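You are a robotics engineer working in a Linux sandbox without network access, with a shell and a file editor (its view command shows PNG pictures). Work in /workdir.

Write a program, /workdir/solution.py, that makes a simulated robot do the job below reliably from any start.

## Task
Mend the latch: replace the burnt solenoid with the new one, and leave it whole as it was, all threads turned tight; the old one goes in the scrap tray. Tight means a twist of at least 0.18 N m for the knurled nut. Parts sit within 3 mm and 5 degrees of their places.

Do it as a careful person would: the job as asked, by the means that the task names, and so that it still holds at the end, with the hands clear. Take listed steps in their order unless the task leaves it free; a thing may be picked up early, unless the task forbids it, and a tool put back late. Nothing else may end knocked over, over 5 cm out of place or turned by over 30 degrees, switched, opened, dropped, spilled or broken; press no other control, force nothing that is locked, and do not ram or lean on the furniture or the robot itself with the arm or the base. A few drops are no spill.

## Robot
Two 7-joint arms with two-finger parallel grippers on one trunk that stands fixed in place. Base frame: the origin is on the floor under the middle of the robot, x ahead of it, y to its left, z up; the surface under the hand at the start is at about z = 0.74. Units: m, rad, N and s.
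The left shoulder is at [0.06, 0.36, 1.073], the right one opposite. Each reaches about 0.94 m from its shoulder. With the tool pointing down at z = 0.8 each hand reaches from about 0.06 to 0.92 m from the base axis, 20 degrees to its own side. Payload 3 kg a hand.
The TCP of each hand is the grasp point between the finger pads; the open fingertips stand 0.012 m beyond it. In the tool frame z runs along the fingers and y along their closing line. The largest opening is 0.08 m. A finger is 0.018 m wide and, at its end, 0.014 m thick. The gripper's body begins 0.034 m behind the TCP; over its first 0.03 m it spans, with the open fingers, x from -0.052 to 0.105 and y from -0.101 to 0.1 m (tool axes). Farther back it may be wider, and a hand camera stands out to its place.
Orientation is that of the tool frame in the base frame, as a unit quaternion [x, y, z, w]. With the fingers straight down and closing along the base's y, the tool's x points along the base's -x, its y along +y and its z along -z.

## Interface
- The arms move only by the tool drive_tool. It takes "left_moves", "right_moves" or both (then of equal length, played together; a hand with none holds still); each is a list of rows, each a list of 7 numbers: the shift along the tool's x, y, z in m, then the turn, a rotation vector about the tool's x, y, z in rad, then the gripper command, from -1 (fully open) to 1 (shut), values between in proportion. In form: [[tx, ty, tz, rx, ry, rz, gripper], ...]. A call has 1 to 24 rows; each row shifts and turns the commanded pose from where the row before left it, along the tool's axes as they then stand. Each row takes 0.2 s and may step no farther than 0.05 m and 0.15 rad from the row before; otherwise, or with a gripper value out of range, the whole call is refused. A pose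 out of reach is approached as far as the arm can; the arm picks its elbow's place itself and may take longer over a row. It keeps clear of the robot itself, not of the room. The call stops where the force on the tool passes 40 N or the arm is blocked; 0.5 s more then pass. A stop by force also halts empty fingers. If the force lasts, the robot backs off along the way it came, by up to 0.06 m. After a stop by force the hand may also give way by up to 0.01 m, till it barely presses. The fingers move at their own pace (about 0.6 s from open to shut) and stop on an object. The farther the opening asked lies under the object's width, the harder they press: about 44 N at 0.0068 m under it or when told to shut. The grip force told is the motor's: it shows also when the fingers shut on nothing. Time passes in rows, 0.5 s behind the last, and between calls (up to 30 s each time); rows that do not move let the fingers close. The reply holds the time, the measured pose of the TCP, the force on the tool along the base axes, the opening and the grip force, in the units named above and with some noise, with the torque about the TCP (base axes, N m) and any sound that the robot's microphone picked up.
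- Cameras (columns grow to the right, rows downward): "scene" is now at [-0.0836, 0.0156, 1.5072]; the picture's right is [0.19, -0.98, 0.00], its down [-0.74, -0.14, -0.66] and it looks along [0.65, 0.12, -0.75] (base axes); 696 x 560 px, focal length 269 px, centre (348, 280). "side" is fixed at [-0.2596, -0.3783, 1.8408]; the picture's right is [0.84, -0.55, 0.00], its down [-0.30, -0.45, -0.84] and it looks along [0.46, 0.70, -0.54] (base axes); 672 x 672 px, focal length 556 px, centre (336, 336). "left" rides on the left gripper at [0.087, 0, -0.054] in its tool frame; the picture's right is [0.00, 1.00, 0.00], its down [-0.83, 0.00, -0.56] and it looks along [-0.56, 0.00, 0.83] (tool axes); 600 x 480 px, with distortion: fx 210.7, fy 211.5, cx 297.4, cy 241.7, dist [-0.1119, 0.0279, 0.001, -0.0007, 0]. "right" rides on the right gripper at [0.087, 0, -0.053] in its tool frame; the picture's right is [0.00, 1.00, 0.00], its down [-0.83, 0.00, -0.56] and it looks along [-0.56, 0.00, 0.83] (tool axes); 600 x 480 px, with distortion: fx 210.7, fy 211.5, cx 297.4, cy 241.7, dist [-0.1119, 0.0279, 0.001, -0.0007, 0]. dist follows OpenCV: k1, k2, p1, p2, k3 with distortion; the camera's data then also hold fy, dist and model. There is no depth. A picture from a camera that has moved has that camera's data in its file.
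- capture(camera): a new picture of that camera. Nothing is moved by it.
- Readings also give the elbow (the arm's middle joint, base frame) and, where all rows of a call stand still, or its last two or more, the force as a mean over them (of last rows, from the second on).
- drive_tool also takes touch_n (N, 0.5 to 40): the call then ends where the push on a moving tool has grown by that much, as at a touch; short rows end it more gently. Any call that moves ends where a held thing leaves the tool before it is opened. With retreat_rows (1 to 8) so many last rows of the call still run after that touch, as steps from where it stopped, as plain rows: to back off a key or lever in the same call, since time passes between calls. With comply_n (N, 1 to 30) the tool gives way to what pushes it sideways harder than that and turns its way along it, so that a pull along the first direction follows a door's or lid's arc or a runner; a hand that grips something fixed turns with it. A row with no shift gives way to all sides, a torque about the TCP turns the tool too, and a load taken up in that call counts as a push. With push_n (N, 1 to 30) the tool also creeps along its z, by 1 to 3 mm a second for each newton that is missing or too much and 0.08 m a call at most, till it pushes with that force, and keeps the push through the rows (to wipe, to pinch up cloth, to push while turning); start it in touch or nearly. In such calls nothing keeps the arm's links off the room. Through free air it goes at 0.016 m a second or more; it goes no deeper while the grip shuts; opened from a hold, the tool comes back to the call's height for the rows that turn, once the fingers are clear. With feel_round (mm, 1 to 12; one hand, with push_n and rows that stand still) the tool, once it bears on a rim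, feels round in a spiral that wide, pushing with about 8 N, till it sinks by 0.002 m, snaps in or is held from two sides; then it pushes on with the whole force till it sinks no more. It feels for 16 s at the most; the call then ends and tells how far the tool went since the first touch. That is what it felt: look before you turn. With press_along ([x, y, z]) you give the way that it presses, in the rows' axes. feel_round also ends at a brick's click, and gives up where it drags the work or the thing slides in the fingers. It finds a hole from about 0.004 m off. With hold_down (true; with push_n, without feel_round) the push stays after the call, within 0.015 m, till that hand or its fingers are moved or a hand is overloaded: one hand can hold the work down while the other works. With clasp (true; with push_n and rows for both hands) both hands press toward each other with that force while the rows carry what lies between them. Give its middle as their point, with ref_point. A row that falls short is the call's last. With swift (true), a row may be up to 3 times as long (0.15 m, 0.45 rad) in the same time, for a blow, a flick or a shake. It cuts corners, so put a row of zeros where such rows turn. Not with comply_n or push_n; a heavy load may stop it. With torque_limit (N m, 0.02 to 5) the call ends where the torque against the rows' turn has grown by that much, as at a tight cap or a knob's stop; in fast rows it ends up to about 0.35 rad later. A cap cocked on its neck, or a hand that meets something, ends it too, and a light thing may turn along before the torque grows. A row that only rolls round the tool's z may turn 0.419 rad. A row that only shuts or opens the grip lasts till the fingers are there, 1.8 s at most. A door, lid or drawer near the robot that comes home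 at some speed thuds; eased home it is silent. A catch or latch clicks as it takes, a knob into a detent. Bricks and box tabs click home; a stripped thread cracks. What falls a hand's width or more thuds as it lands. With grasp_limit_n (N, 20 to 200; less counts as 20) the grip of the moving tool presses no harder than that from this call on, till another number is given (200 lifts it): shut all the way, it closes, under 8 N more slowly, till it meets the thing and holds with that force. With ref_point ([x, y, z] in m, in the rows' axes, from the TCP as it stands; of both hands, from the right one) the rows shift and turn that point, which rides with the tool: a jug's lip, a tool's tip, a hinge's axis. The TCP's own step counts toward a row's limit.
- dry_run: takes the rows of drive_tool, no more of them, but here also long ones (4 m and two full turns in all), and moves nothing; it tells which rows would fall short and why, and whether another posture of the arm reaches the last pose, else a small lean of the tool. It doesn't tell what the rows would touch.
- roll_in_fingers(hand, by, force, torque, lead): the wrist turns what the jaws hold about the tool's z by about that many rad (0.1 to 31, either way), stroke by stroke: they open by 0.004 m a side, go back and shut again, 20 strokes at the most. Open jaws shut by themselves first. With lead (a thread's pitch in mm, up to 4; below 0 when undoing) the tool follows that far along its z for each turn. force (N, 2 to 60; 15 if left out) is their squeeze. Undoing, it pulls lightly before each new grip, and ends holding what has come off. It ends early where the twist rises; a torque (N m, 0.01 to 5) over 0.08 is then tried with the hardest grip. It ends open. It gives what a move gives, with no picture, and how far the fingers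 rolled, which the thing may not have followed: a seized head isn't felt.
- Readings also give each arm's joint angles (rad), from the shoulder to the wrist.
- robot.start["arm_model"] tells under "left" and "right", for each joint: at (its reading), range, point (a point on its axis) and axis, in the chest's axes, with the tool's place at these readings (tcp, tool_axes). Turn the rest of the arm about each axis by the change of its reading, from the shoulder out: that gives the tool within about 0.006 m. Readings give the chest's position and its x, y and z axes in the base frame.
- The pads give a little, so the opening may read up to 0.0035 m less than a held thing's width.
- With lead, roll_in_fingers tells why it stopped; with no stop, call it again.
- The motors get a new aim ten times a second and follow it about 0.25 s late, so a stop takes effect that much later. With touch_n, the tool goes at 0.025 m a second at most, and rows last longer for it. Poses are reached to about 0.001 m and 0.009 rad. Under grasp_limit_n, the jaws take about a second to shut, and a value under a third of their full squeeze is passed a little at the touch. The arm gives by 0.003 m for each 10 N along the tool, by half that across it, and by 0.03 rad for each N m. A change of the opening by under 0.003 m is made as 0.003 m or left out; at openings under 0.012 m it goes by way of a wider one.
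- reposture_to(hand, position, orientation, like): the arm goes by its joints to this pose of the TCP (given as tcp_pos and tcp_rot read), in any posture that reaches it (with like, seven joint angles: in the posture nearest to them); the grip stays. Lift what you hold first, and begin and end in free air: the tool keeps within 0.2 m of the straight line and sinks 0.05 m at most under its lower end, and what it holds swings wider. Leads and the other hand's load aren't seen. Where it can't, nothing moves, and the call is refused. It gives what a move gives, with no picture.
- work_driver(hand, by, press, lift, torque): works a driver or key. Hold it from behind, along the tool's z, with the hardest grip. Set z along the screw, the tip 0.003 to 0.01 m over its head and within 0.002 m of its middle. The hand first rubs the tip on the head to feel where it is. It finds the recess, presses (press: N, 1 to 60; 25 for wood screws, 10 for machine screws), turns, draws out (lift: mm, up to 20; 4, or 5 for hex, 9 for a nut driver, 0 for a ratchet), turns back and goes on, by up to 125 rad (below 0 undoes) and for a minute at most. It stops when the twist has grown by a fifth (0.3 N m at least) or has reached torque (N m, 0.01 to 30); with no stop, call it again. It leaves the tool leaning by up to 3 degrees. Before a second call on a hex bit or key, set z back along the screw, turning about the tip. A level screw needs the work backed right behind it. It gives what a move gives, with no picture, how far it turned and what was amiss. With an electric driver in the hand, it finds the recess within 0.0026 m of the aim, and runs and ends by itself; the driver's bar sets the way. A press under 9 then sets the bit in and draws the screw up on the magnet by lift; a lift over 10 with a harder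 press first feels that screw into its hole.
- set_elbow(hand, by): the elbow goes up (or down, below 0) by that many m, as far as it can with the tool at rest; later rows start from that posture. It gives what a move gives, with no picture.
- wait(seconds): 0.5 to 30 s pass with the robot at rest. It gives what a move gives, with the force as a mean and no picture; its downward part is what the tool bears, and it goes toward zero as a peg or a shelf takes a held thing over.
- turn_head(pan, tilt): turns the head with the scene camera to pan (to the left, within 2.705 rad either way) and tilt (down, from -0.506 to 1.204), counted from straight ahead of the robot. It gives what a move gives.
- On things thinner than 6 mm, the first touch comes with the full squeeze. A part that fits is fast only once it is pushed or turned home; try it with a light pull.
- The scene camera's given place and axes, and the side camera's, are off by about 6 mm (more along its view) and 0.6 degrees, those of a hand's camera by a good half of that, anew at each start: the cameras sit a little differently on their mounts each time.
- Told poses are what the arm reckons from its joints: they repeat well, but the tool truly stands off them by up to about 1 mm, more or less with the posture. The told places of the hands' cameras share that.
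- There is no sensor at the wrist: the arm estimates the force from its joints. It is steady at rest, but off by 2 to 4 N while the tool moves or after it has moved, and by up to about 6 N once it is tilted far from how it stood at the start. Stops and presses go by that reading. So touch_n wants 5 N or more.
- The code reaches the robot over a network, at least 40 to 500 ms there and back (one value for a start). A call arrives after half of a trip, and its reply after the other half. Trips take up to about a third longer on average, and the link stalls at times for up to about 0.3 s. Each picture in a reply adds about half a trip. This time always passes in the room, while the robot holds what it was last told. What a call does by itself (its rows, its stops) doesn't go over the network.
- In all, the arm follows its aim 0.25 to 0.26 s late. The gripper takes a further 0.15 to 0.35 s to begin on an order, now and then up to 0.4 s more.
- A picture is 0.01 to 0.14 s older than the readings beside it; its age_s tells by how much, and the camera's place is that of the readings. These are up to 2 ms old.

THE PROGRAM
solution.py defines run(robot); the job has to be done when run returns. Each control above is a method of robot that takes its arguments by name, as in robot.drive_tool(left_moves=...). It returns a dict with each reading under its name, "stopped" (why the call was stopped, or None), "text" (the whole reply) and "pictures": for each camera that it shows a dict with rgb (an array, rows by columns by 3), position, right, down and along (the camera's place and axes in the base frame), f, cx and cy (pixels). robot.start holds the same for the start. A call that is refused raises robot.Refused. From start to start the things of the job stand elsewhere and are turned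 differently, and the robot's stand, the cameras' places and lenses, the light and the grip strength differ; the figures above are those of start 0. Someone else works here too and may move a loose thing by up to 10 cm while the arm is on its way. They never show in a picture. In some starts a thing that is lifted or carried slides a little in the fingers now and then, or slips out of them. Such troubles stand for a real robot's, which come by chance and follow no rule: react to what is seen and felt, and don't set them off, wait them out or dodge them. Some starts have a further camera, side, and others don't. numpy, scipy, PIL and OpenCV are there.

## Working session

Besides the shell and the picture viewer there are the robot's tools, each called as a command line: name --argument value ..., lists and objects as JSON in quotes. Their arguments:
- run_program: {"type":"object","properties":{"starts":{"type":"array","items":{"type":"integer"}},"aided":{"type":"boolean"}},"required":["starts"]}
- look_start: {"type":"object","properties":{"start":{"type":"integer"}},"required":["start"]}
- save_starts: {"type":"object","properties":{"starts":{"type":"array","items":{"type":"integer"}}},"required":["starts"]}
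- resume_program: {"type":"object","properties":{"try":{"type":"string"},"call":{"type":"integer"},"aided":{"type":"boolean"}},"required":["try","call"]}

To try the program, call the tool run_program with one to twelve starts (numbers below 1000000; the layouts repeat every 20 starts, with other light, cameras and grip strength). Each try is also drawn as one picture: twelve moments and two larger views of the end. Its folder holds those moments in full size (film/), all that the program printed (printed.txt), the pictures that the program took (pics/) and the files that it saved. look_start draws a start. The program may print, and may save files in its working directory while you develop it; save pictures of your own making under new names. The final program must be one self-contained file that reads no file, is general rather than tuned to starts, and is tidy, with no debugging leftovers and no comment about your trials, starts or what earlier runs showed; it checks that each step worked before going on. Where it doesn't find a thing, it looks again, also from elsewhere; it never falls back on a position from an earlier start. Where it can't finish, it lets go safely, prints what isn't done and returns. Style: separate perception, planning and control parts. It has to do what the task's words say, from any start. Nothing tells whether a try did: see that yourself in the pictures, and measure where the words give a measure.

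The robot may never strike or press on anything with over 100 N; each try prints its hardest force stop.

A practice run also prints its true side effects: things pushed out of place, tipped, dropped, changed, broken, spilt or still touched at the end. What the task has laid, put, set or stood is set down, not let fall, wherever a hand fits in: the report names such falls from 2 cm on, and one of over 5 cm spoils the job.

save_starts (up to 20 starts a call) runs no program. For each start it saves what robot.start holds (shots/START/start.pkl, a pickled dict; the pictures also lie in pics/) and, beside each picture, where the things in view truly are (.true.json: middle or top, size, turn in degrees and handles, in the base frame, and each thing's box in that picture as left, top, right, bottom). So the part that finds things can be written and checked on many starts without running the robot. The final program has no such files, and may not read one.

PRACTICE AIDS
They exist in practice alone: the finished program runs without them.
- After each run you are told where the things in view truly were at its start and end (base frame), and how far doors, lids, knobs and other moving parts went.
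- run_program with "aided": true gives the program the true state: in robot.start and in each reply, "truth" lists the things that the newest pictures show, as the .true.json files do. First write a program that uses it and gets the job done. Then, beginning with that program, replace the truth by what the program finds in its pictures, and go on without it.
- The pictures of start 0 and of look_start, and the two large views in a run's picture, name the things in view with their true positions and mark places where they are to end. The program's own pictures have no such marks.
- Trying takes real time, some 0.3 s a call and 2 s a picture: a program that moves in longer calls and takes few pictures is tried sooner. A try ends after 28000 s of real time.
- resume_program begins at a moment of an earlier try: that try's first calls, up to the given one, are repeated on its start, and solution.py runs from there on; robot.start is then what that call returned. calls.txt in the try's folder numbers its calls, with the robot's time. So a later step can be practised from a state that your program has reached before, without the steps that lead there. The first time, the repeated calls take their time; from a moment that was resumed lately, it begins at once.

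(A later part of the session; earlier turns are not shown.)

run_program --starts '[128,129,130,131,132,133,134,135,136,137]' --aided true

```text
start 128: the program ran to its end; ended at 1112 s after 623 calls; force stops 0; side effects: none; picture: runs/035_start128/film.png
truly, at the start (base frame, m): solenoid middle [0.38, -0.258, 0.752], turned 87.0 degrees; latch cover middle [0.398, -0.049, 0.769], turned -90.0 degrees; knurled nut middle [0.398, -0.049, 0.793], turned -90.0 degrees; scrap tray top [0.403, 0.142, 0.744], turned 5.0 degrees; leaflet middle [0.749, -0.074, 0.873], turned -73.0 degrees; orange t-shirt middle [0.397, -0.556, 0.763], its own corners (two of the hem, then the upper outer ends) [[0.308, -0.576, 0.742], [0.378, -0.635, 0.755], [0.452, -0.644, 0.751], [0.362, -0.455, 0.741]], the middle of its top edge [0.504, -0.589, 0.754], 24% lying open; scrap tray middle [0.403, 0.142, 0.752], turned 5.0 degrees
truly, at the end (base frame, m): solenoid middle [0.39, -0.201, 0.752], turned 166.0 degrees; latch cover middle [0.518, -0.124, 0.808], turned -68.0 degrees; knurled nut middle [0.534, -0.036, 0.748], turned 141.0 degrees; burnt solenoid middle [0.398, 0.149, 0.756], turned -50.0 degrees; scrap tray top [0.403, 0.142, 0.744], turned 5.0 degrees; scrap tray middle [0.403, 0.142, 0.752], turned 5.0 degrees; leaflet middle [0.749, -0.074, 0.873], turned -73.0 degrees
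the new solenoid is nowhere to be seen; trying again
the new solenoid is nowhere to be seen; trying again
the new solenoid is nowhere to be seen; trying again
the new solenoid is nowhere to be seen; trying again
the new solenoid is nowhere to be seen; trying again
the new solenoid is nowhere to be seen; giving up
Stopped: the new solenoid is nowhere to be seen. Not done: fit the new

start 129: the program ran to its end; ended at 1834 s after 885 calls; force stops 0; side effects: latch nut on the floor; picture: runs/035_start129/film.png
truly, at the start (base frame, m): solenoid middle [0.578, 0.034, 0.752], turned 26.0 degrees; latch cover middle [0.498, 0.001, 0.769], turned -90.0 degrees; knurled nut middle [0.498, 0.001, 0.793], turned -90.0 degrees; scrap tray top [0.477, 0.168, 0.744], turned -14.0 degrees; leaflet middle [0.781, -0.051, 0.873], turned -106.0 degrees; scrap tray middle [0.477, 0.168, 0.752], turned -14.0 degrees
truly, at the end (base frame, m): solenoid middle [0.578, 0.034, 0.752], turned 26.0 degrees; latch cover middle [0.497, 0.002, 0.769], turned -90.0 degrees; knurled nut middle [0.167, 0.204, 0.013], turned 44.0 degrees; scrap tray top [0.477, 0.168, 0.744], turned -14.0 degrees; scrap tray middle [0.477, 0.168, 0.752], turned -14.0 degrees; orange t-shirt middle [0.497, -0.506, 0.763], its own corners (two of the hem, then the upper outer ends) [[0.408, -0.526, 0.742], [0.478, -0.585, 0.755], [0.552, -0.594, 0.751], [0.462, -0.405, 0.741]], the middle of its top edge [0.604, -0.539, 0.754], 24% lying open
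the nut is nowhere to be seen; trying again
the nut is nowhere to be seen; trying again
the nut is nowhere to be seen; trying again
the nut is nowhere to be seen; trying again
the nut is nowhere to be seen; trying again
the nut is nowhere to be seen; trying again
the nut is nowhere to be seen; giving up
Stopped: the nut is nowhere to be seen. Not done: take the nut off; ta

start 130: the program ran to its end; ended at 839 s after 422 calls; force stops 0; side effects: none; picture: runs/035_start130/film.png
truly, at the start (base frame, m): solenoid middle [0.489, -0.016, 0.752], turned 37.0 degrees; latch cover middle [0.398, 0.001, 0.769], turned -90.0 degrees; knurled nut middle [0.398, 0.001, 0.793], turned -90.0 degrees; scrap tray top [0.415, 0.189, 0.744], turned -13.0 degrees; scrap tray middle [0.415, 0.189, 0.752], turned -13.0 degrees; leaflet middle [0.747, -0.114, 0.873], turned -82.0 degrees
truly, at the end (base frame, m): solenoid middle [0.398, -0.031, 0.765], turned -90.0 degrees; latch cover middle [0.398, 0.001, 0.769], turned -90.0 degrees; knurled nut middle [0.398, 0.001, 0.793], turned 148.0 degrees; burnt solenoid middle [0.41, 0.185, 0.756], turned 41.0 degrees; scrap tray top [0.415, 0.189, 0.744], turned -13.0 degrees; orange t-shirt middle [0.397, -0.506, 0.763], its own corners (two of the hem, then the upper outer ends) [[0.308, -0.526, 0.742], [0.378, -0.585, 0.755], [0.452, -0.594, 0.751], [0.362, -0.405, 0.741]], the middle of its top edge [0.504, -0.539, 0.754], 24% lying open; scrap tray middle [0.415, 0.189, 0.752], turned -13.0 degrees
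the new solenoid has been moved; trying again
The latch is mended, and the burnt solenoid lies in the scrap tray.

start 131: the program ran to its end; ended at 816 s after 351 calls; force stops 0; side effects: none; picture: runs/035_start131/film.png
truly, at the start (base frame, m): solenoid middle [0.33, -0.002, 0.752], turned 58.0 degrees; latch cover middle [0.398, 0.001, 0.769], turned -90.0 degrees; knurled nut middle [0.398, 0.001, 0.793], turned -90.0 degrees; scrap tray top [0.343, 0.176, 0.744], turned -32.0 degrees; leaflet middle [0.667, -0.016, 0.873], turned -74.0 degrees; scrap tray middle [0.343, 0.176, 0.752], turned -32.0 degrees
truly, at the end (base frame, m): solenoid middle [0.398, -0.031, 0.765], turned -90.0 degrees; latch cover middle [0.398, -0.164, 0.808], turned 112.0 degrees; knurled nut middle [0.473, -0.104, 0.748], turned 135.0 degrees; burnt solenoid middle [0.343, 0.183, 0.756], turned -87.0 degrees; scrap tray top [0.343, 0.176, 0.744], turned -32.0 degrees; leaflet middle [0.667, -0.016, 0.873], turned -74.0 degrees; orange t-shirt middle [0.397, -0.506, 0.763], its own corners (two of the hem, then the upper outer ends) [[0.308, -0.526, 0.742], [0.378, -0.585, 0.755], [0.452, -0.594, 0.751], [0.362, -0.405, 0.741]], the middle of its top edge [0.504, -0.539, 0.754], 24% lying open; scrap tray middle [0.343, 0.176, 0.752], turned -32.0 degrees
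the right hand fell short; trying again
the right hand fell short; trying again
the right hand fell short; trying again
the right hand fell short; trying again
the right hand fell short; trying again
the right hand fell short; trying again
the right hand fell short; giving up
Stopped: the right hand fell short. Not done: put the cover back; turn

start 132: the program ran to its end; ended at 1286 s after 668 calls; force stops 0; side effects: none; picture: runs/035_start132/film.png
truly, at the start (base frame, m): solenoid middle [0.341, -0.153, 0.752], turned -22.0 degrees; latch cover middle [0.398, 0.001, 0.769], turned -90.0 degrees; knurled nut middle [0.398, 0.001, 0.793], turned -90.0 degrees; scrap tray top [0.473, 0.152, 0.744], turned -32.0 degrees; scrap tray middle [0.473, 0.152, 0.752], turned -32.0 degrees; leaflet middle [0.765, -0.059, 0.873], turned -79.0 degrees; orange t-shirt middle [0.397, -0.506, 0.763], its own corners (two of the hem, then the upper outer ends) [[0.308, -0.526, 0.742], [0.378, -0.585, 0.755], [0.452, -0.594, 0.751], [0.362, -0.405, 0.741]], the middle of its top edge [0.504, -0.539, 0.754], 24% lying open
truly, at the end (base frame, m): solenoid middle [0.398, -0.031, 0.765], turned -90.0 degrees; latch cover middle [0.398, 0.001, 0.769], turned -90.0 degrees; knurled nut middle [0.398, 0.001, 0.793], turned -111.0 degrees; burnt solenoid middle [0.478, 0.165, 0.756], turned 93.0 degrees; scrap tray top [0.477, 0.169, 0.744], turned -33.0 degrees; orange t-shirt middle [0.397, -0.506, 0.763], its own corners (two of the hem, then the upper outer ends) [[0.308, -0.526, 0.742], [0.378, -0.585, 0.755], [0.452, -0.594, 0.751], [0.362, -0.405, 0.741]], the middle of its top edge [0.504, -0.539, 0.754], 24% lying open; scrap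 tray middle [0.477, 0.169, 0.752], turned -33.0 degrees
the burnt solenoid is nowhere to be seen; trying again
the hand met something on its way to the nut; trying again
the left hand fell short; trying again
The latch is mended, and the burnt solenoid lies in the scrap tray.

start 133: the program ran to its end; ended at 951 s after 482 calls; force stops 0; side effects: none; picture: runs/035_start133/film.png
truly, at the start (base frame, m): solenoid middle [0.462, -0.208, 0.752], turned 60.0 degrees; latch cover middle [0.498, 0.051, 0.769], turned -90.0 degrees; knurled nut middle [0.498, 0.051, 0.793], turned -90.0 degrees; scrap tray top [0.508, 0.24, 0.744], turned -4.0 degrees; scrap tray middle [0.508, 0.24, 0.752], turned -4.0 degrees; orange t-shirt middle [0.497, -0.456, 0.763], its own corners (two of the hem, then the upper outer ends) [[0.408, -0.476, 0.742], [0.478, -0.535, 0.755], [0.552, -0.544, 0.751], [0.462, -0.355, 0.741]], the middle of its top edge [0.604, -0.489, 0.754], 24% lying open
truly, at the end (base frame, m): solenoid middle [0.498, 0.018, 0.765], turned -90.0 degrees; latch cover middle [0.498, 0.051, 0.769], turned -90.0 degrees; knurled nut middle [0.498, 0.051, 0.793], turned 145.0 degrees; burnt solenoid middle [0.503, 0.245, 0.756], turned -59.0 degrees; scrap tray top [0.508, 0.24, 0.744], turned -4.0 degrees; orange t-shirt middle [0.497, -0.456, 0.763], its own corners (two of the hem, then the upper outer ends) [[0.408, -0.476, 0.742], [0.478, -0.535, 0.755], [0.552, -0.544, 0.751], [0.462, -0.355, 0.741]], the middle of its top edge [0.604, -0.489, 0.754], 24% lying open; scrap tray middle [0.508, 0.24, 0.752], turned -4.0 degrees
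The latch is mended, and the burnt solenoid lies in the scrap tray.

start 134: the program ran to its end; ended at 1368 s after 642 calls; force stops 0; side effects: none; picture: runs/035_start134/film.png
truly, at the start (base frame, m): solenoid middle [0.624, 0.02, 0.752], turned 111.0 degrees; latch cover middle [0.548, -0.049, 0.769], turned -90.0 degrees; knurled nut middle [0.548, -0.049, 0.793], turned -90.0 degrees; scrap tray top [0.568, 0.135, 0.744], turned -20.0 degrees; scrap tray middle [0.568, 0.135, 0.752], turned -20.0 degrees; leaflet middle [0.829, -0.134, 0.873], turned -83.0 degrees
truly, at the end (base frame, m): solenoid middle [0.548, -0.081, 0.765], turned -90.0 degrees; latch cover middle [0.548, -0.048, 0.769], turned -90.0 degrees; knurled nut middle [0.548, -0.049, 0.793], turned -128.0 degrees; burnt solenoid middle [0.574, 0.14, 0.756], turned -145.0 degrees; scrap tray top [0.568, 0.135, 0.744], turned -20.0 degrees; orange t-shirt middle [0.547, -0.556, 0.763], its own corners (two of the hem, then the upper outer ends) [[0.458, -0.576, 0.742], [0.528, -0.635, 0.755], [0.602, -0.644, 0.751], [0.512, -0.455, 0.741]], the middle of its top edge [0.654, -0.589, 0.754], 24% lying open
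the new solenoid does not go into its place; trying again
The latch is mended, and the burnt solenoid lies in the scrap tray.

start 135: the program ran to its end; ended at 889 s after 459 calls; force stops 1, the hardest at 40 N; side effects: none; picture: runs/035_start135/film.png
truly, at the start (base frame, m): solenoid middle [0.603, -0.112, 0.752], turned -116.0 degrees; latch cover middle [0.448, -0.049, 0.769], turned -90.0 degrees; knurled nut middle [0.448, -0.049, 0.793], turned -90.0 degrees; scrap tray top [0.419, 0.121, 0.744], turned -31.0 degrees; scrap tray middle [0.419, 0.121, 0.752], turned -31.0 degrees; leaflet middle [0.792, -0.112, 0.873], turned -81.0 degrees; orange t-shirt middle [0.447, -0.556, 0.763], its own corners (two of the hem, then the upper outer ends) [[0.358, -0.576, 0.742], [0.428, -0.635, 0.755], [0.502, -0.644, 0.751], [0.412, -0.455, 0.741]], the middle of its top edge [0.554, -0.589, 0.754], 24% lying open
truly, at the end (base frame, m): solenoid middle [0.448, -0.081, 0.765], turned -89.0 degrees; latch cover middle [0.448, -0.048, 0.769], turned -90.0 degrees; knurled nut middle [0.448, -0.049, 0.793], turned -45.0 degrees; burnt solenoid middle [0.421, 0.128, 0.756], turned -86.0 degrees; scrap tray top [0.419, 0.121, 0.744], turned -31.0 degrees; orange t-shirt middle [0.447, -0.556, 0.763], its own corners (two of the hem, then the upper outer ends) [[0.358, -0.576, 0.742], [0.428, -0.635, 0.755], [0.502, -0.644, 0.751], [0.412, -0.455, 0.741]], the middle of its top edge [0.554, -0.589, 0.754], 24% lying open; scrap tray middle [0.419, 0.121, 0.752], turned -31.0 degrees
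the cover does not go into its place; trying again
The latch is mended, and the burnt solenoid lies in the scrap tray.

start 136: the program ran to its end; ended at 1005 s after 573 calls; force stops 0; side effects: none; picture: runs/035_start136/film.png
truly, at the start (base frame, m): solenoid middle [0.443, -0.136, 0.752], turned 105.0 degrees; latch cover middle [0.448, 0.001, 0.769], turned -90.0 degrees; knurled nut middle [0.448, 0.001, 0.793], turned -90.0 degrees; scrap tray top [0.408, 0.146, 0.744], turned -2.0 degrees; scrap tray middle [0.408, 0.146, 0.752], turned -2.0 degrees; leaflet middle [0.766, 0.011, 0.873], turned -82.0 degrees
truly, at the end (base frame, m): solenoid middle [0.448, -0.031, 0.765], turned -90.0 degrees; latch cover middle [0.448, 0.001, 0.769], turned -90.0 degrees; knurled nut middle [0.448, 0.001, 0.793], turned -56.0 degrees; burnt solenoid middle [0.404, 0.152, 0.756], turned -58.0 degrees; scrap tray top [0.408, 0.147, 0.744], turned -2.0 degrees; orange t-shirt middle [0.447, -0.506, 0.763], its own corners (two of the hem, then the upper outer ends) [[0.358, -0.526, 0.742], [0.428, -0.585, 0.755], [0.502, -0.594, 0.751], [0.412, -0.405, 0.741]], the middle of its top edge [0.554, -0.539, 0.754], 24% lying open; scrap tray middle [0.408, 0.147, 0.752], turned -2.0 degrees
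The latch is mended, and the burnt solenoid lies in the scrap tray.

start 137: the program ran to its end; ended at 1187 s after 575 calls; force stops 0; side effects: none; picture: runs/035_start137/film.png
truly, at the start (base frame, m): solenoid middle [0.36, 0.056, 0.752], turned -108.0 degrees; latch cover middle [0.448, 0.051, 0.769], turned -90.0 degrees; knurled nut middle [0.448, 0.051, 0.793], turned -90.0 degrees; scrap tray top [0.5, 0.201, 0.744], turned -19.0 degrees; scrap tray middle [0.5, 0.201, 0.752], turned -19.0 degrees; leaflet middle [0.784, -0.059, 0.873], turned -74.0 degrees; orange t-shirt middle [0.447, -0.456, 0.763], its own corners (two of the hem, then the upper outer ends) [[0.358, -0.476, 0.742], [0.428, -0.535, 0.755], [0.502, -0.544, 0.751], [0.412, -0.355, 0.741]], the middle of its top edge [0.554, -0.489, 0.754], 24% lying open
truly, at the end (base frame, m): solenoid middle [0.448, 0.019, 0.765], turned -90.0 degrees; latch cover middle [0.448, 0.051, 0.769], turned -90.0 degrees; knurled nut middle [0.448, 0.051, 0.793], turned 156.0 degrees; burnt solenoid middle [0.498, 0.213, 0.756], turned -74.0 degrees; scrap tray top [0.5, 0.204, 0.744], turned -18.0 degrees; orange t-shirt middle [0.447, -0.456, 0.763], its own corners (two of the hem, then the upper outer ends) [[0.358, -0.476, 0.742], [0.428, -0.535, 0.755], [0.502, -0.544, 0.751], [0.412, -0.355, 0.741]], the middle of its top edge [0.554, -0.489, 0.754], 24% lying open; scrap tray middle [0.5, 0.204, 0.752], turned -18.0 degrees
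The latch is mended, and the burnt solenoid lies in the scrap tray.
```

```bash
cd /workdir; python3 lv.py 035 128 100 330 | cut -c1-130 | head -60; echo =====; python3 lv.py 035 131 0 400 | grep -n "fell short" | head -2; python3 lv.py 035 131 235 300 vj | grep -v TRUTH | cut -c1-210 | head -60
```

```text
 find cover [481.6,-87.9,772][180,0,-80.2]
>> pick cover
 righting_grasp right [24.8,-0,-12.7][180,35,0] w0.052 g0.068 False rest [16,-0,68][180,90,0]
#110 r 1 G [0.4857,-0.1149,0.7687] [-0.1,-35.3,99.6] o 0.0516 32.2 
 parking_place [512.1,-109,808][68,90,0]
>> set_down
#113 r 10 T8.0 [0.5137,-0.1113,0.835] [-0.1,54.8,111.9] o 0.0516 31.9 TOUCH
 filled False
>> pick burnt solenoid
 proper_grasp None
 righting_grasp left [10.6,0,-32.2][-0,-15,180] w0.024 g0.036 False rest [10,0,0][0,0,-180]
#132 l 1 G [0.3982,-0.0687,0.7814] [0.1,-15.4,-90.7] o 0.0235 32.4 
 parking_place [498.1,56,740][0,0,179.5]
>> set_down
#135 l 20 T8.0 [0.4804,0.0549,0.7684] [-0.4,-15.2,-0.5] o 0.0235 32.0 TOUCH
 find burnt solenoid [498.5,54.9,740][0,0,178.8]
>> pick burnt solenoid
 proper_grasp left [0,0,-24][0,0,180] w0.024 g0.042 True rest [0,0,0][0,0,0]
#158 l 1 G [0.4988,0.0551,0.7637] [0.1,-0.1,-1.4] o 0.0235 31.2 
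>> over_tray
>> set_down
#163 l 19 T8.0 [0.4026,0.1433,0.7678] [0.0,-0.1,-50.7] o 0.0235 31.7 TOUCH
 filled True
 find new solenoid [380.7,-252,740][0,0,-93.7]
>> pick new solenoid
 proper_grasp right [0,0,-24][0,0,180] w0.024 g0.042 False rest [0,0,0][0,0,0]
#184 r 1 G [0.3803,-0.2515,0.7634] [-0.1,0.2,86.1] o 0.0235 32.1 
 parking_place [383.1,-243.9,740][0,0,-68]
>> set_down
#187 r 10 T8.0 [0.3827,-0.2437,0.7637] [-0.1,-0.2,111.6] o 0.0235 32.3 TOUCH
 find new solenoid [383.2,-244.1,740][0,0,111.1]
>> pick new solenoid
 proper_grasp right [0,0,-24][0,0,0] w0.024 g0.042 True rest [0,0,0][0,0,0]
#205 r 1 G [0.3836,-0.2435,0.7644] [-0.1,-0.2,-69.0] o 0.0235 32.3 
>> insert
INJECT new solenoid [-58. -0. 98.]
#209 r 1 G [0.3984,-0.1066,0.8493] [0.2,0.2,89.8] o 0.0 22.0 
!! install the new solenoid has slipped out
 find new solenoid [398.6,-82.8,783.3][-179.7,-50.4,89.6]
 find new solenoid [398.1,-83.1,783.8][-179.5,-47.5,90.1]
>> pick new solenoid
 righting_grasp right [-15.6,0,-16.3][180,-55,-0] w0.024 g0.036 False rest [-10,0,24][180,0,-0]
#236 r 1 G [0.3987,-0.0661,0.7978] [0.5,7.5,90.6] o 0.0235 31.8 
 parking_place [364.2,-253.1,764][180,0,67]
>> set_down
#239 r 12 T8.0 [0.3739,-0.2324,0.7602] [0.4,54.7,67.6] o 0.0235 32.0 TOUCH
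 find new solenoid [365.5,-252.3,764][-180,0,-113.9]
>> pick new solenoid
 righting_grasp right [6.9,0,1.8][-145,0,90] w0.052000000000000005 g0.076 False rest [12,0,14][-95,0,90]
#257 r 1 G [0.3688,-0.2542,0.7582] [-0.1,-34.6,156.3] o 0.051 31.6 
 parking_place [378.6,-247.8,754][-95,0,-158]
>> set_down
#260 r 10 T8.0 [0.3802,-0.2524,0.7575] [-0.6,50.5,111.5] o 0.051 32.6 TOUCH
 find new solenoid [383.4,-244.8,752][-90,0,-158.9]
>> pick new solenoid
 righting_grasp right [9.8,0,-14.9][-55,0,90] w0.052000000000000005 g0.076 False rest [1,0,1][-5,0,90]
#278 r 1 G [0.3891,-0.2609,0.7586] [0.2,-34.9,111.3] o 0.051 32.2 
 parking_place [397.7,-257.9,741][-5,0,-158]
>> set_down
#281 r 10 T8.0 [0.3971,-0.2535,0.7587] [0.5,50.0,112.8] o 0.051 31.9 TOUCH
=====
74:!! install the right hand fell short
78:!! install the right hand fell short
#235 r 5 [0.395,-0.0068,0.9163] [-0.1,-0.0,136.4] o 0.0796 0.0 [1.5,0.1,-0.7,2.4,0.1,0.6,-1.6] 
#237 r 5 [0.3952,-0.0071,0.9167] [0.0,0.4,-133.6] o 0.0796 0.0 [1.4,0.1,-0.6,2.4,0.1,0.6,-3.2] 
 find cover [409.3,-10.6,793.8][167.1,5,-84.9]
>> pick cover
 righting_grasp right [-28.8,0,-8.7][180,-35,-0] w0.052 g0.068 False rest [-16,0,68][180,-90,0]
#239 r 1 [0.3951,-0.0071,0.9166] [0.0,0.4,-133.7] o 0.0677 0.1 [1.4,0.1,-0.6,2.4,0.1,0.6,-3.2] 
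#240 r 21 [0.4151,0.0194,0.8379] [14.4,29.1,103.2] o 0.0677 0.0 [1.6,0.7,-0.8,1.9,0.3,1.2,-1.1] 
#241 r 2 [0.4168,0.0199,0.838] [15.0,29.0,103.5] o 0.0677 0.0 [1.6,0.7,-0.8,1.9,0.3,1.2,-1.1] 
#242 r 2 [0.4156,0.0197,0.8382] [14.4,29.0,103.2] o 0.0677 0.0 [1.6,0.7,-0.8,1.9,0.3,1.2,-1.1] 
#243 r 18 T8.0 [0.4045,0.0181,0.7882] [14.4,29.1,103.2] o 0.0677 0.1 [1.6,0.8,-0.7,1.9,0.3,1.2,-1.1] 
#244 r 1 G [0.4045,0.0181,0.7881] [14.4,29.1,103.2] o 0.0518 36.1 [1.6,0.8,-0.7,1.9,0.3,1.2,-1.1] 
#245 r 8 [0.4047,0.0173,0.8278] [14.4,29.0,103.2] o 0.0518 35.8 [1.6,0.7,-0.8,1.9,0.3,1.2,-1.1] 
 parking_place [404,-178.7,808][-67.5,-90,0]
>> set_down
#246 r 17 T15.0 [0.4,-0.1709,0.8472] [-0.3,-55.1,112.8] o 0.0518 35.9 [0.9,0.3,-0.8,2.6,1.3,1.3,-2.8] 
#247 r 10 T8.0 [0.3999,-0.1715,0.837] [-0.4,-55.1,112.7] o 0.0518 36.0 [0.9,0.3,-0.7,2.5,1.3,1.3,-2.8] TOUCH
#248 r 1 [0.3998,-0.1714,0.8369] [-0.2,-55.1,112.7] o 0.0677 0.0 [0.9,0.3,-0.7,2.5,1.3,1.3,-2.8] 
#249 r 4 [0.3995,-0.171,0.905] [-0.3,-55.0,112.6] o 0.0677 0.1 [1.0,0.1,-0.8,2.6,1.1,1.2,-2.6] 
>> locate cover
#250 r 1 [0.3996,-0.1711,0.9051] [-0.2,-55.1,112.7] o 0.0796 0.1 [1.0,0.1,-0.8,2.6,1.1,1.2,-2.6] 
#251 r 21 [0.3975,-0.1653,0.9071] [0.1,0.2,-149.7] o 0.0796 0.1 [1.2,-0.2,-0.7,2.7,-0.2,0.6,-3.0] 
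#253 r 5 [0.3976,-0.1654,0.907] [-0.1,-0.1,120.2] o 0.0796 0.1 [0.9,-0.2,-0.4,2.8,-0.1,0.6,-1.5] 
#255 r 5 [0.3975,-0.1653,0.9072] [0.1,-0.3,30.0] o 0.0796 0.0 [0.7,-0.2,-0.2,2.8,-0.1,0.5,0.0] 
#257 r 5 [0.3974,-0.165,0.9069] [0.1,0.1,-60.0] o 0.0796 0.1 [0.6,-0.2,-0.1,2.8,-0.0,0.5,1.6] 
 find cover [391.6,-149.5,808][68.2,90,0]
>> pick cover
 righting_grasp right [-10.5,0,-34.9][0,-35,0] w0.052 g0.068 False rest [-24,0,0][0,0,0]
#259 r 1 [0.3974,-0.165,0.9069] [0.1,0.1,-59.8] o 0.0677 0.0 [0.6,-0.2,-0.1,2.8,-0.0,0.5,1.6] 
#260 r 15 [0.3978,-0.1682,0.9063] [-0.0,-28.3,29.0] o 0.0677 0.0 [0.8,-0.1,-0.5,2.7,-2.3,-0.1,2.0] 
#261 r 15 [0.3984,-0.1694,0.9042] [-0.6,-51.0,98.7] o 0.0677 0.1 [2.2,-0.8,-2.1,2.3,-2.8,-0.6,1.1] right hand out of reach, approached as far as the arm can:row 13 (row 13: joint 5, 6 at its end (1 is at the s 
!! install the right hand fell short
>> let_go
>> install cover
>> locate cover
#262 r 1 [0.3984,-0.1693,0.9043] [-0.7,-50.9,99.2] o 0.0796 0.0 [2.2,-0.8,-2.1,2.3,-2.8,-0.6,1.1] 
#263 r 19 [0.378,-0.2932,0.997] [-0.7,-24.0,46.0] o 0.0796 0.1 [0.4,-0.3,-0.5,2.6,-2.8,-0.6,2.1] right hand out of reach, approached as far as the arm can:row 11 (row 11: joint 5, 6, 7 at its end (1 is at th 
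#264 repos r [0.3599,-0.4004,1.08] [0.0,0.0,0.0] o 0.0796 0.1 [0.2,-0.8,-0.3,2.8,-0.2,1.2,0.1] 
#265 r 14 [0.3794,-0.278,0.9901] [-0.1,0.1,109.0] o 0.0796 0.0 [0.8,-0.7,-0.6,2.8,-0.4,0.9,-1.3] 
#266 r 14 [0.3974,-0.1646,0.9068] [0.1,-0.0,-149.7] o 0.0796 0.1 [1.5,-0.3,-1.1,2.7,-0.5,0.6,-2.8] 
#268 r 5 [0.3979,-0.1644,0.907] [0.2,0.1,120.0] o 0.0796 0.0 [1.3,-0.2,-0.8,2.7,-0.3,0.6,-1.4] 
#270 r 5 [0.3973,-0.1647,0.9072] [0.0,0.0,30.0] o 0.0796 0.0 [1.0,-0.2,-0.5,2.7,-0.2,0.6,0.1] 
#272 r 5 [0.3977,-0.1645,0.9073] [0.1,-0.1,-60.1] o 0.0796 0.0 [0.8,-0.2,-0.3,2.8,-0.1,0.6,1.7] 
 find cover [391.6,-149.7,808][68.1,90,0]
>> pick cover
 righting_grasp right [-10.5,0,-34.9][0,-35,0] w0.052 g0.068 False rest [-24,0,0][0,0,0]
#274 r 1 [0.3977,-0.1645,0.9073] [0.2,-0.0,-59.9] o 0.0677 0.1 [0.8,-0.2,-0.3,2.8,-0.1,0.6,1.6] 
#275 r 15 [0.3984,-0.1668,0.9064] [-0.1,-28.3,29.2] o 0.0677 0.0 [0.8,-0.1,-0.5,2.7,-2.2,-0.1,2.0] 
#276 r 15 [0.3989,-0.1688,0.9042] [-0.6,-50.7,98.4] o 0.0677 0.1 [2.2,-0.8,-2.1,2.3,-2.9,-0.6,1.2] right hand out of reach, approached as far as the arm can:row 13 (row 13: joint 5, 6 at its end (1 is at the s 
!! install the right hand fell short
>> let_go
>> install cover
>> locate cover
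#277 r 1 [0.3989,-0.1687,0.9043] [-0.5,-50.6,98.4] o 0.0796 0.0 [2.2,-0.8,-2.1,2.3,-2.9,-0.6,1.2] 
#278 r 19 [0.3792,-0.2905,0.9969] [-0.3,-24.0,46.3] o 0.0796 0.0 [0.5,-0.3,-0.5,2.6,-2.8,-0.6,2.1] right hand out of reach, approached as far as the arm can:row 11 (row 11: joint 5, 6, 7 at its end (1 is at th 
#279 repos r [0.3596,-0.3998,1.08] [-0.1,-0.0,-0.1] o 0.0796 0.1 [0.2,-0.8,-0.3,2.8,-0.2,1.2,0.1] 
#280 r 14 [0.3796,-0.2774,0.9903] [-0.3,-0.2,109.2] o 0.0796 0.2 [0.8,-0.7,-0.6,2.8,-0.4,0.9,-1.3] 
#281 r 14 [0.3981,-0.164,0.9073] [0.2,0.2,-150.0] o 0.0796 0.1 [1.5,-0.3,-1.1,2.7,-0.5,0.6,-2.8] 
#283 r 5 [0.398,-0.1642,0.9074] [-0.1,-0.1,119.9] o 0.0796 0.2 [1.3,-0.2,-0.8,2.7,-0.3,0.6,-1.4] 
#285 r 5 [0.3981,-0.164,0.9077] [0.1,-0.1,29.9] o 0.0796 0.1 [1.0,-0.2,-0.5,2.7,-0.2,0.6,0.1] 
#287 r 5 [0.398,-0.1646,0.9073] [0.3,-0.1,-60.1] o 0.0796 0.2 [0.8,-0.2,-0.3,2.8,-0.1,0.5,1.6] 
```

```bash
cd /workdir && ls && cat build.sh && wc -l src/*.py
```

```text
ba0.py
body.py
build.sh
cases.py
core.py
ctx.sh
dbg.py
ed.py
fit0.py
jr.py
lib0.py
lv.py
mont.py
pics
plg.py
replay.py
rs.py
runs
shots
show.sh
solution.py
src
src_v1
start0
sumins.py
t1.py
t10.py
t11.py
t12.py
t13.py
t14.py
t15.py
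t16.py
t17.py
t18.py
t19.py
t2.py
t20.py
t21.py
t3.py
t30.py
t31.py
t32.py
t33.py
t34.py
t35.py
t36.py
t37.py
t38.py
t39.py
t4.py
t40.py
t41.py
t42.py
t43.py
t44.py
t5.py
t6.py
t7.py
t8.py
t9.py
tmp
v.py
#!/bin/bash
cd /workdir
cat src/a_head.py src/b_shapes.py src/c_see.py src/c_see2.py src/c_see3.py src/d_plan.py src/e_ctrl.py src/f_job.py > core.py
if [ "$1" = final ]; then cp core.py solution.py; else cat core.py src/z_dev.py $1 > solution.py; fi
python3 -c "import solution" && wc -l core.py
    28 src/a_head.py
   204 src/b_shapes.py
   225 src/c_see.py
   226 src/c_see2.py
   139 src/c_see3.py
    26 src/collect.py
   312 src/d_plan.py
    10 src/d_plan0.py
   186 src/e_ctrl.py
   556 src/f_job.py
    10 src/x_common.py
    66 src/x_drop.py
    34 src/x_env.py
     9 src/x_resume.py
    35 src/x_slip.py
    24 src/x_stress.py
    13 src/x_torque.py
    81 src/z_dev.py
  2184 total
```

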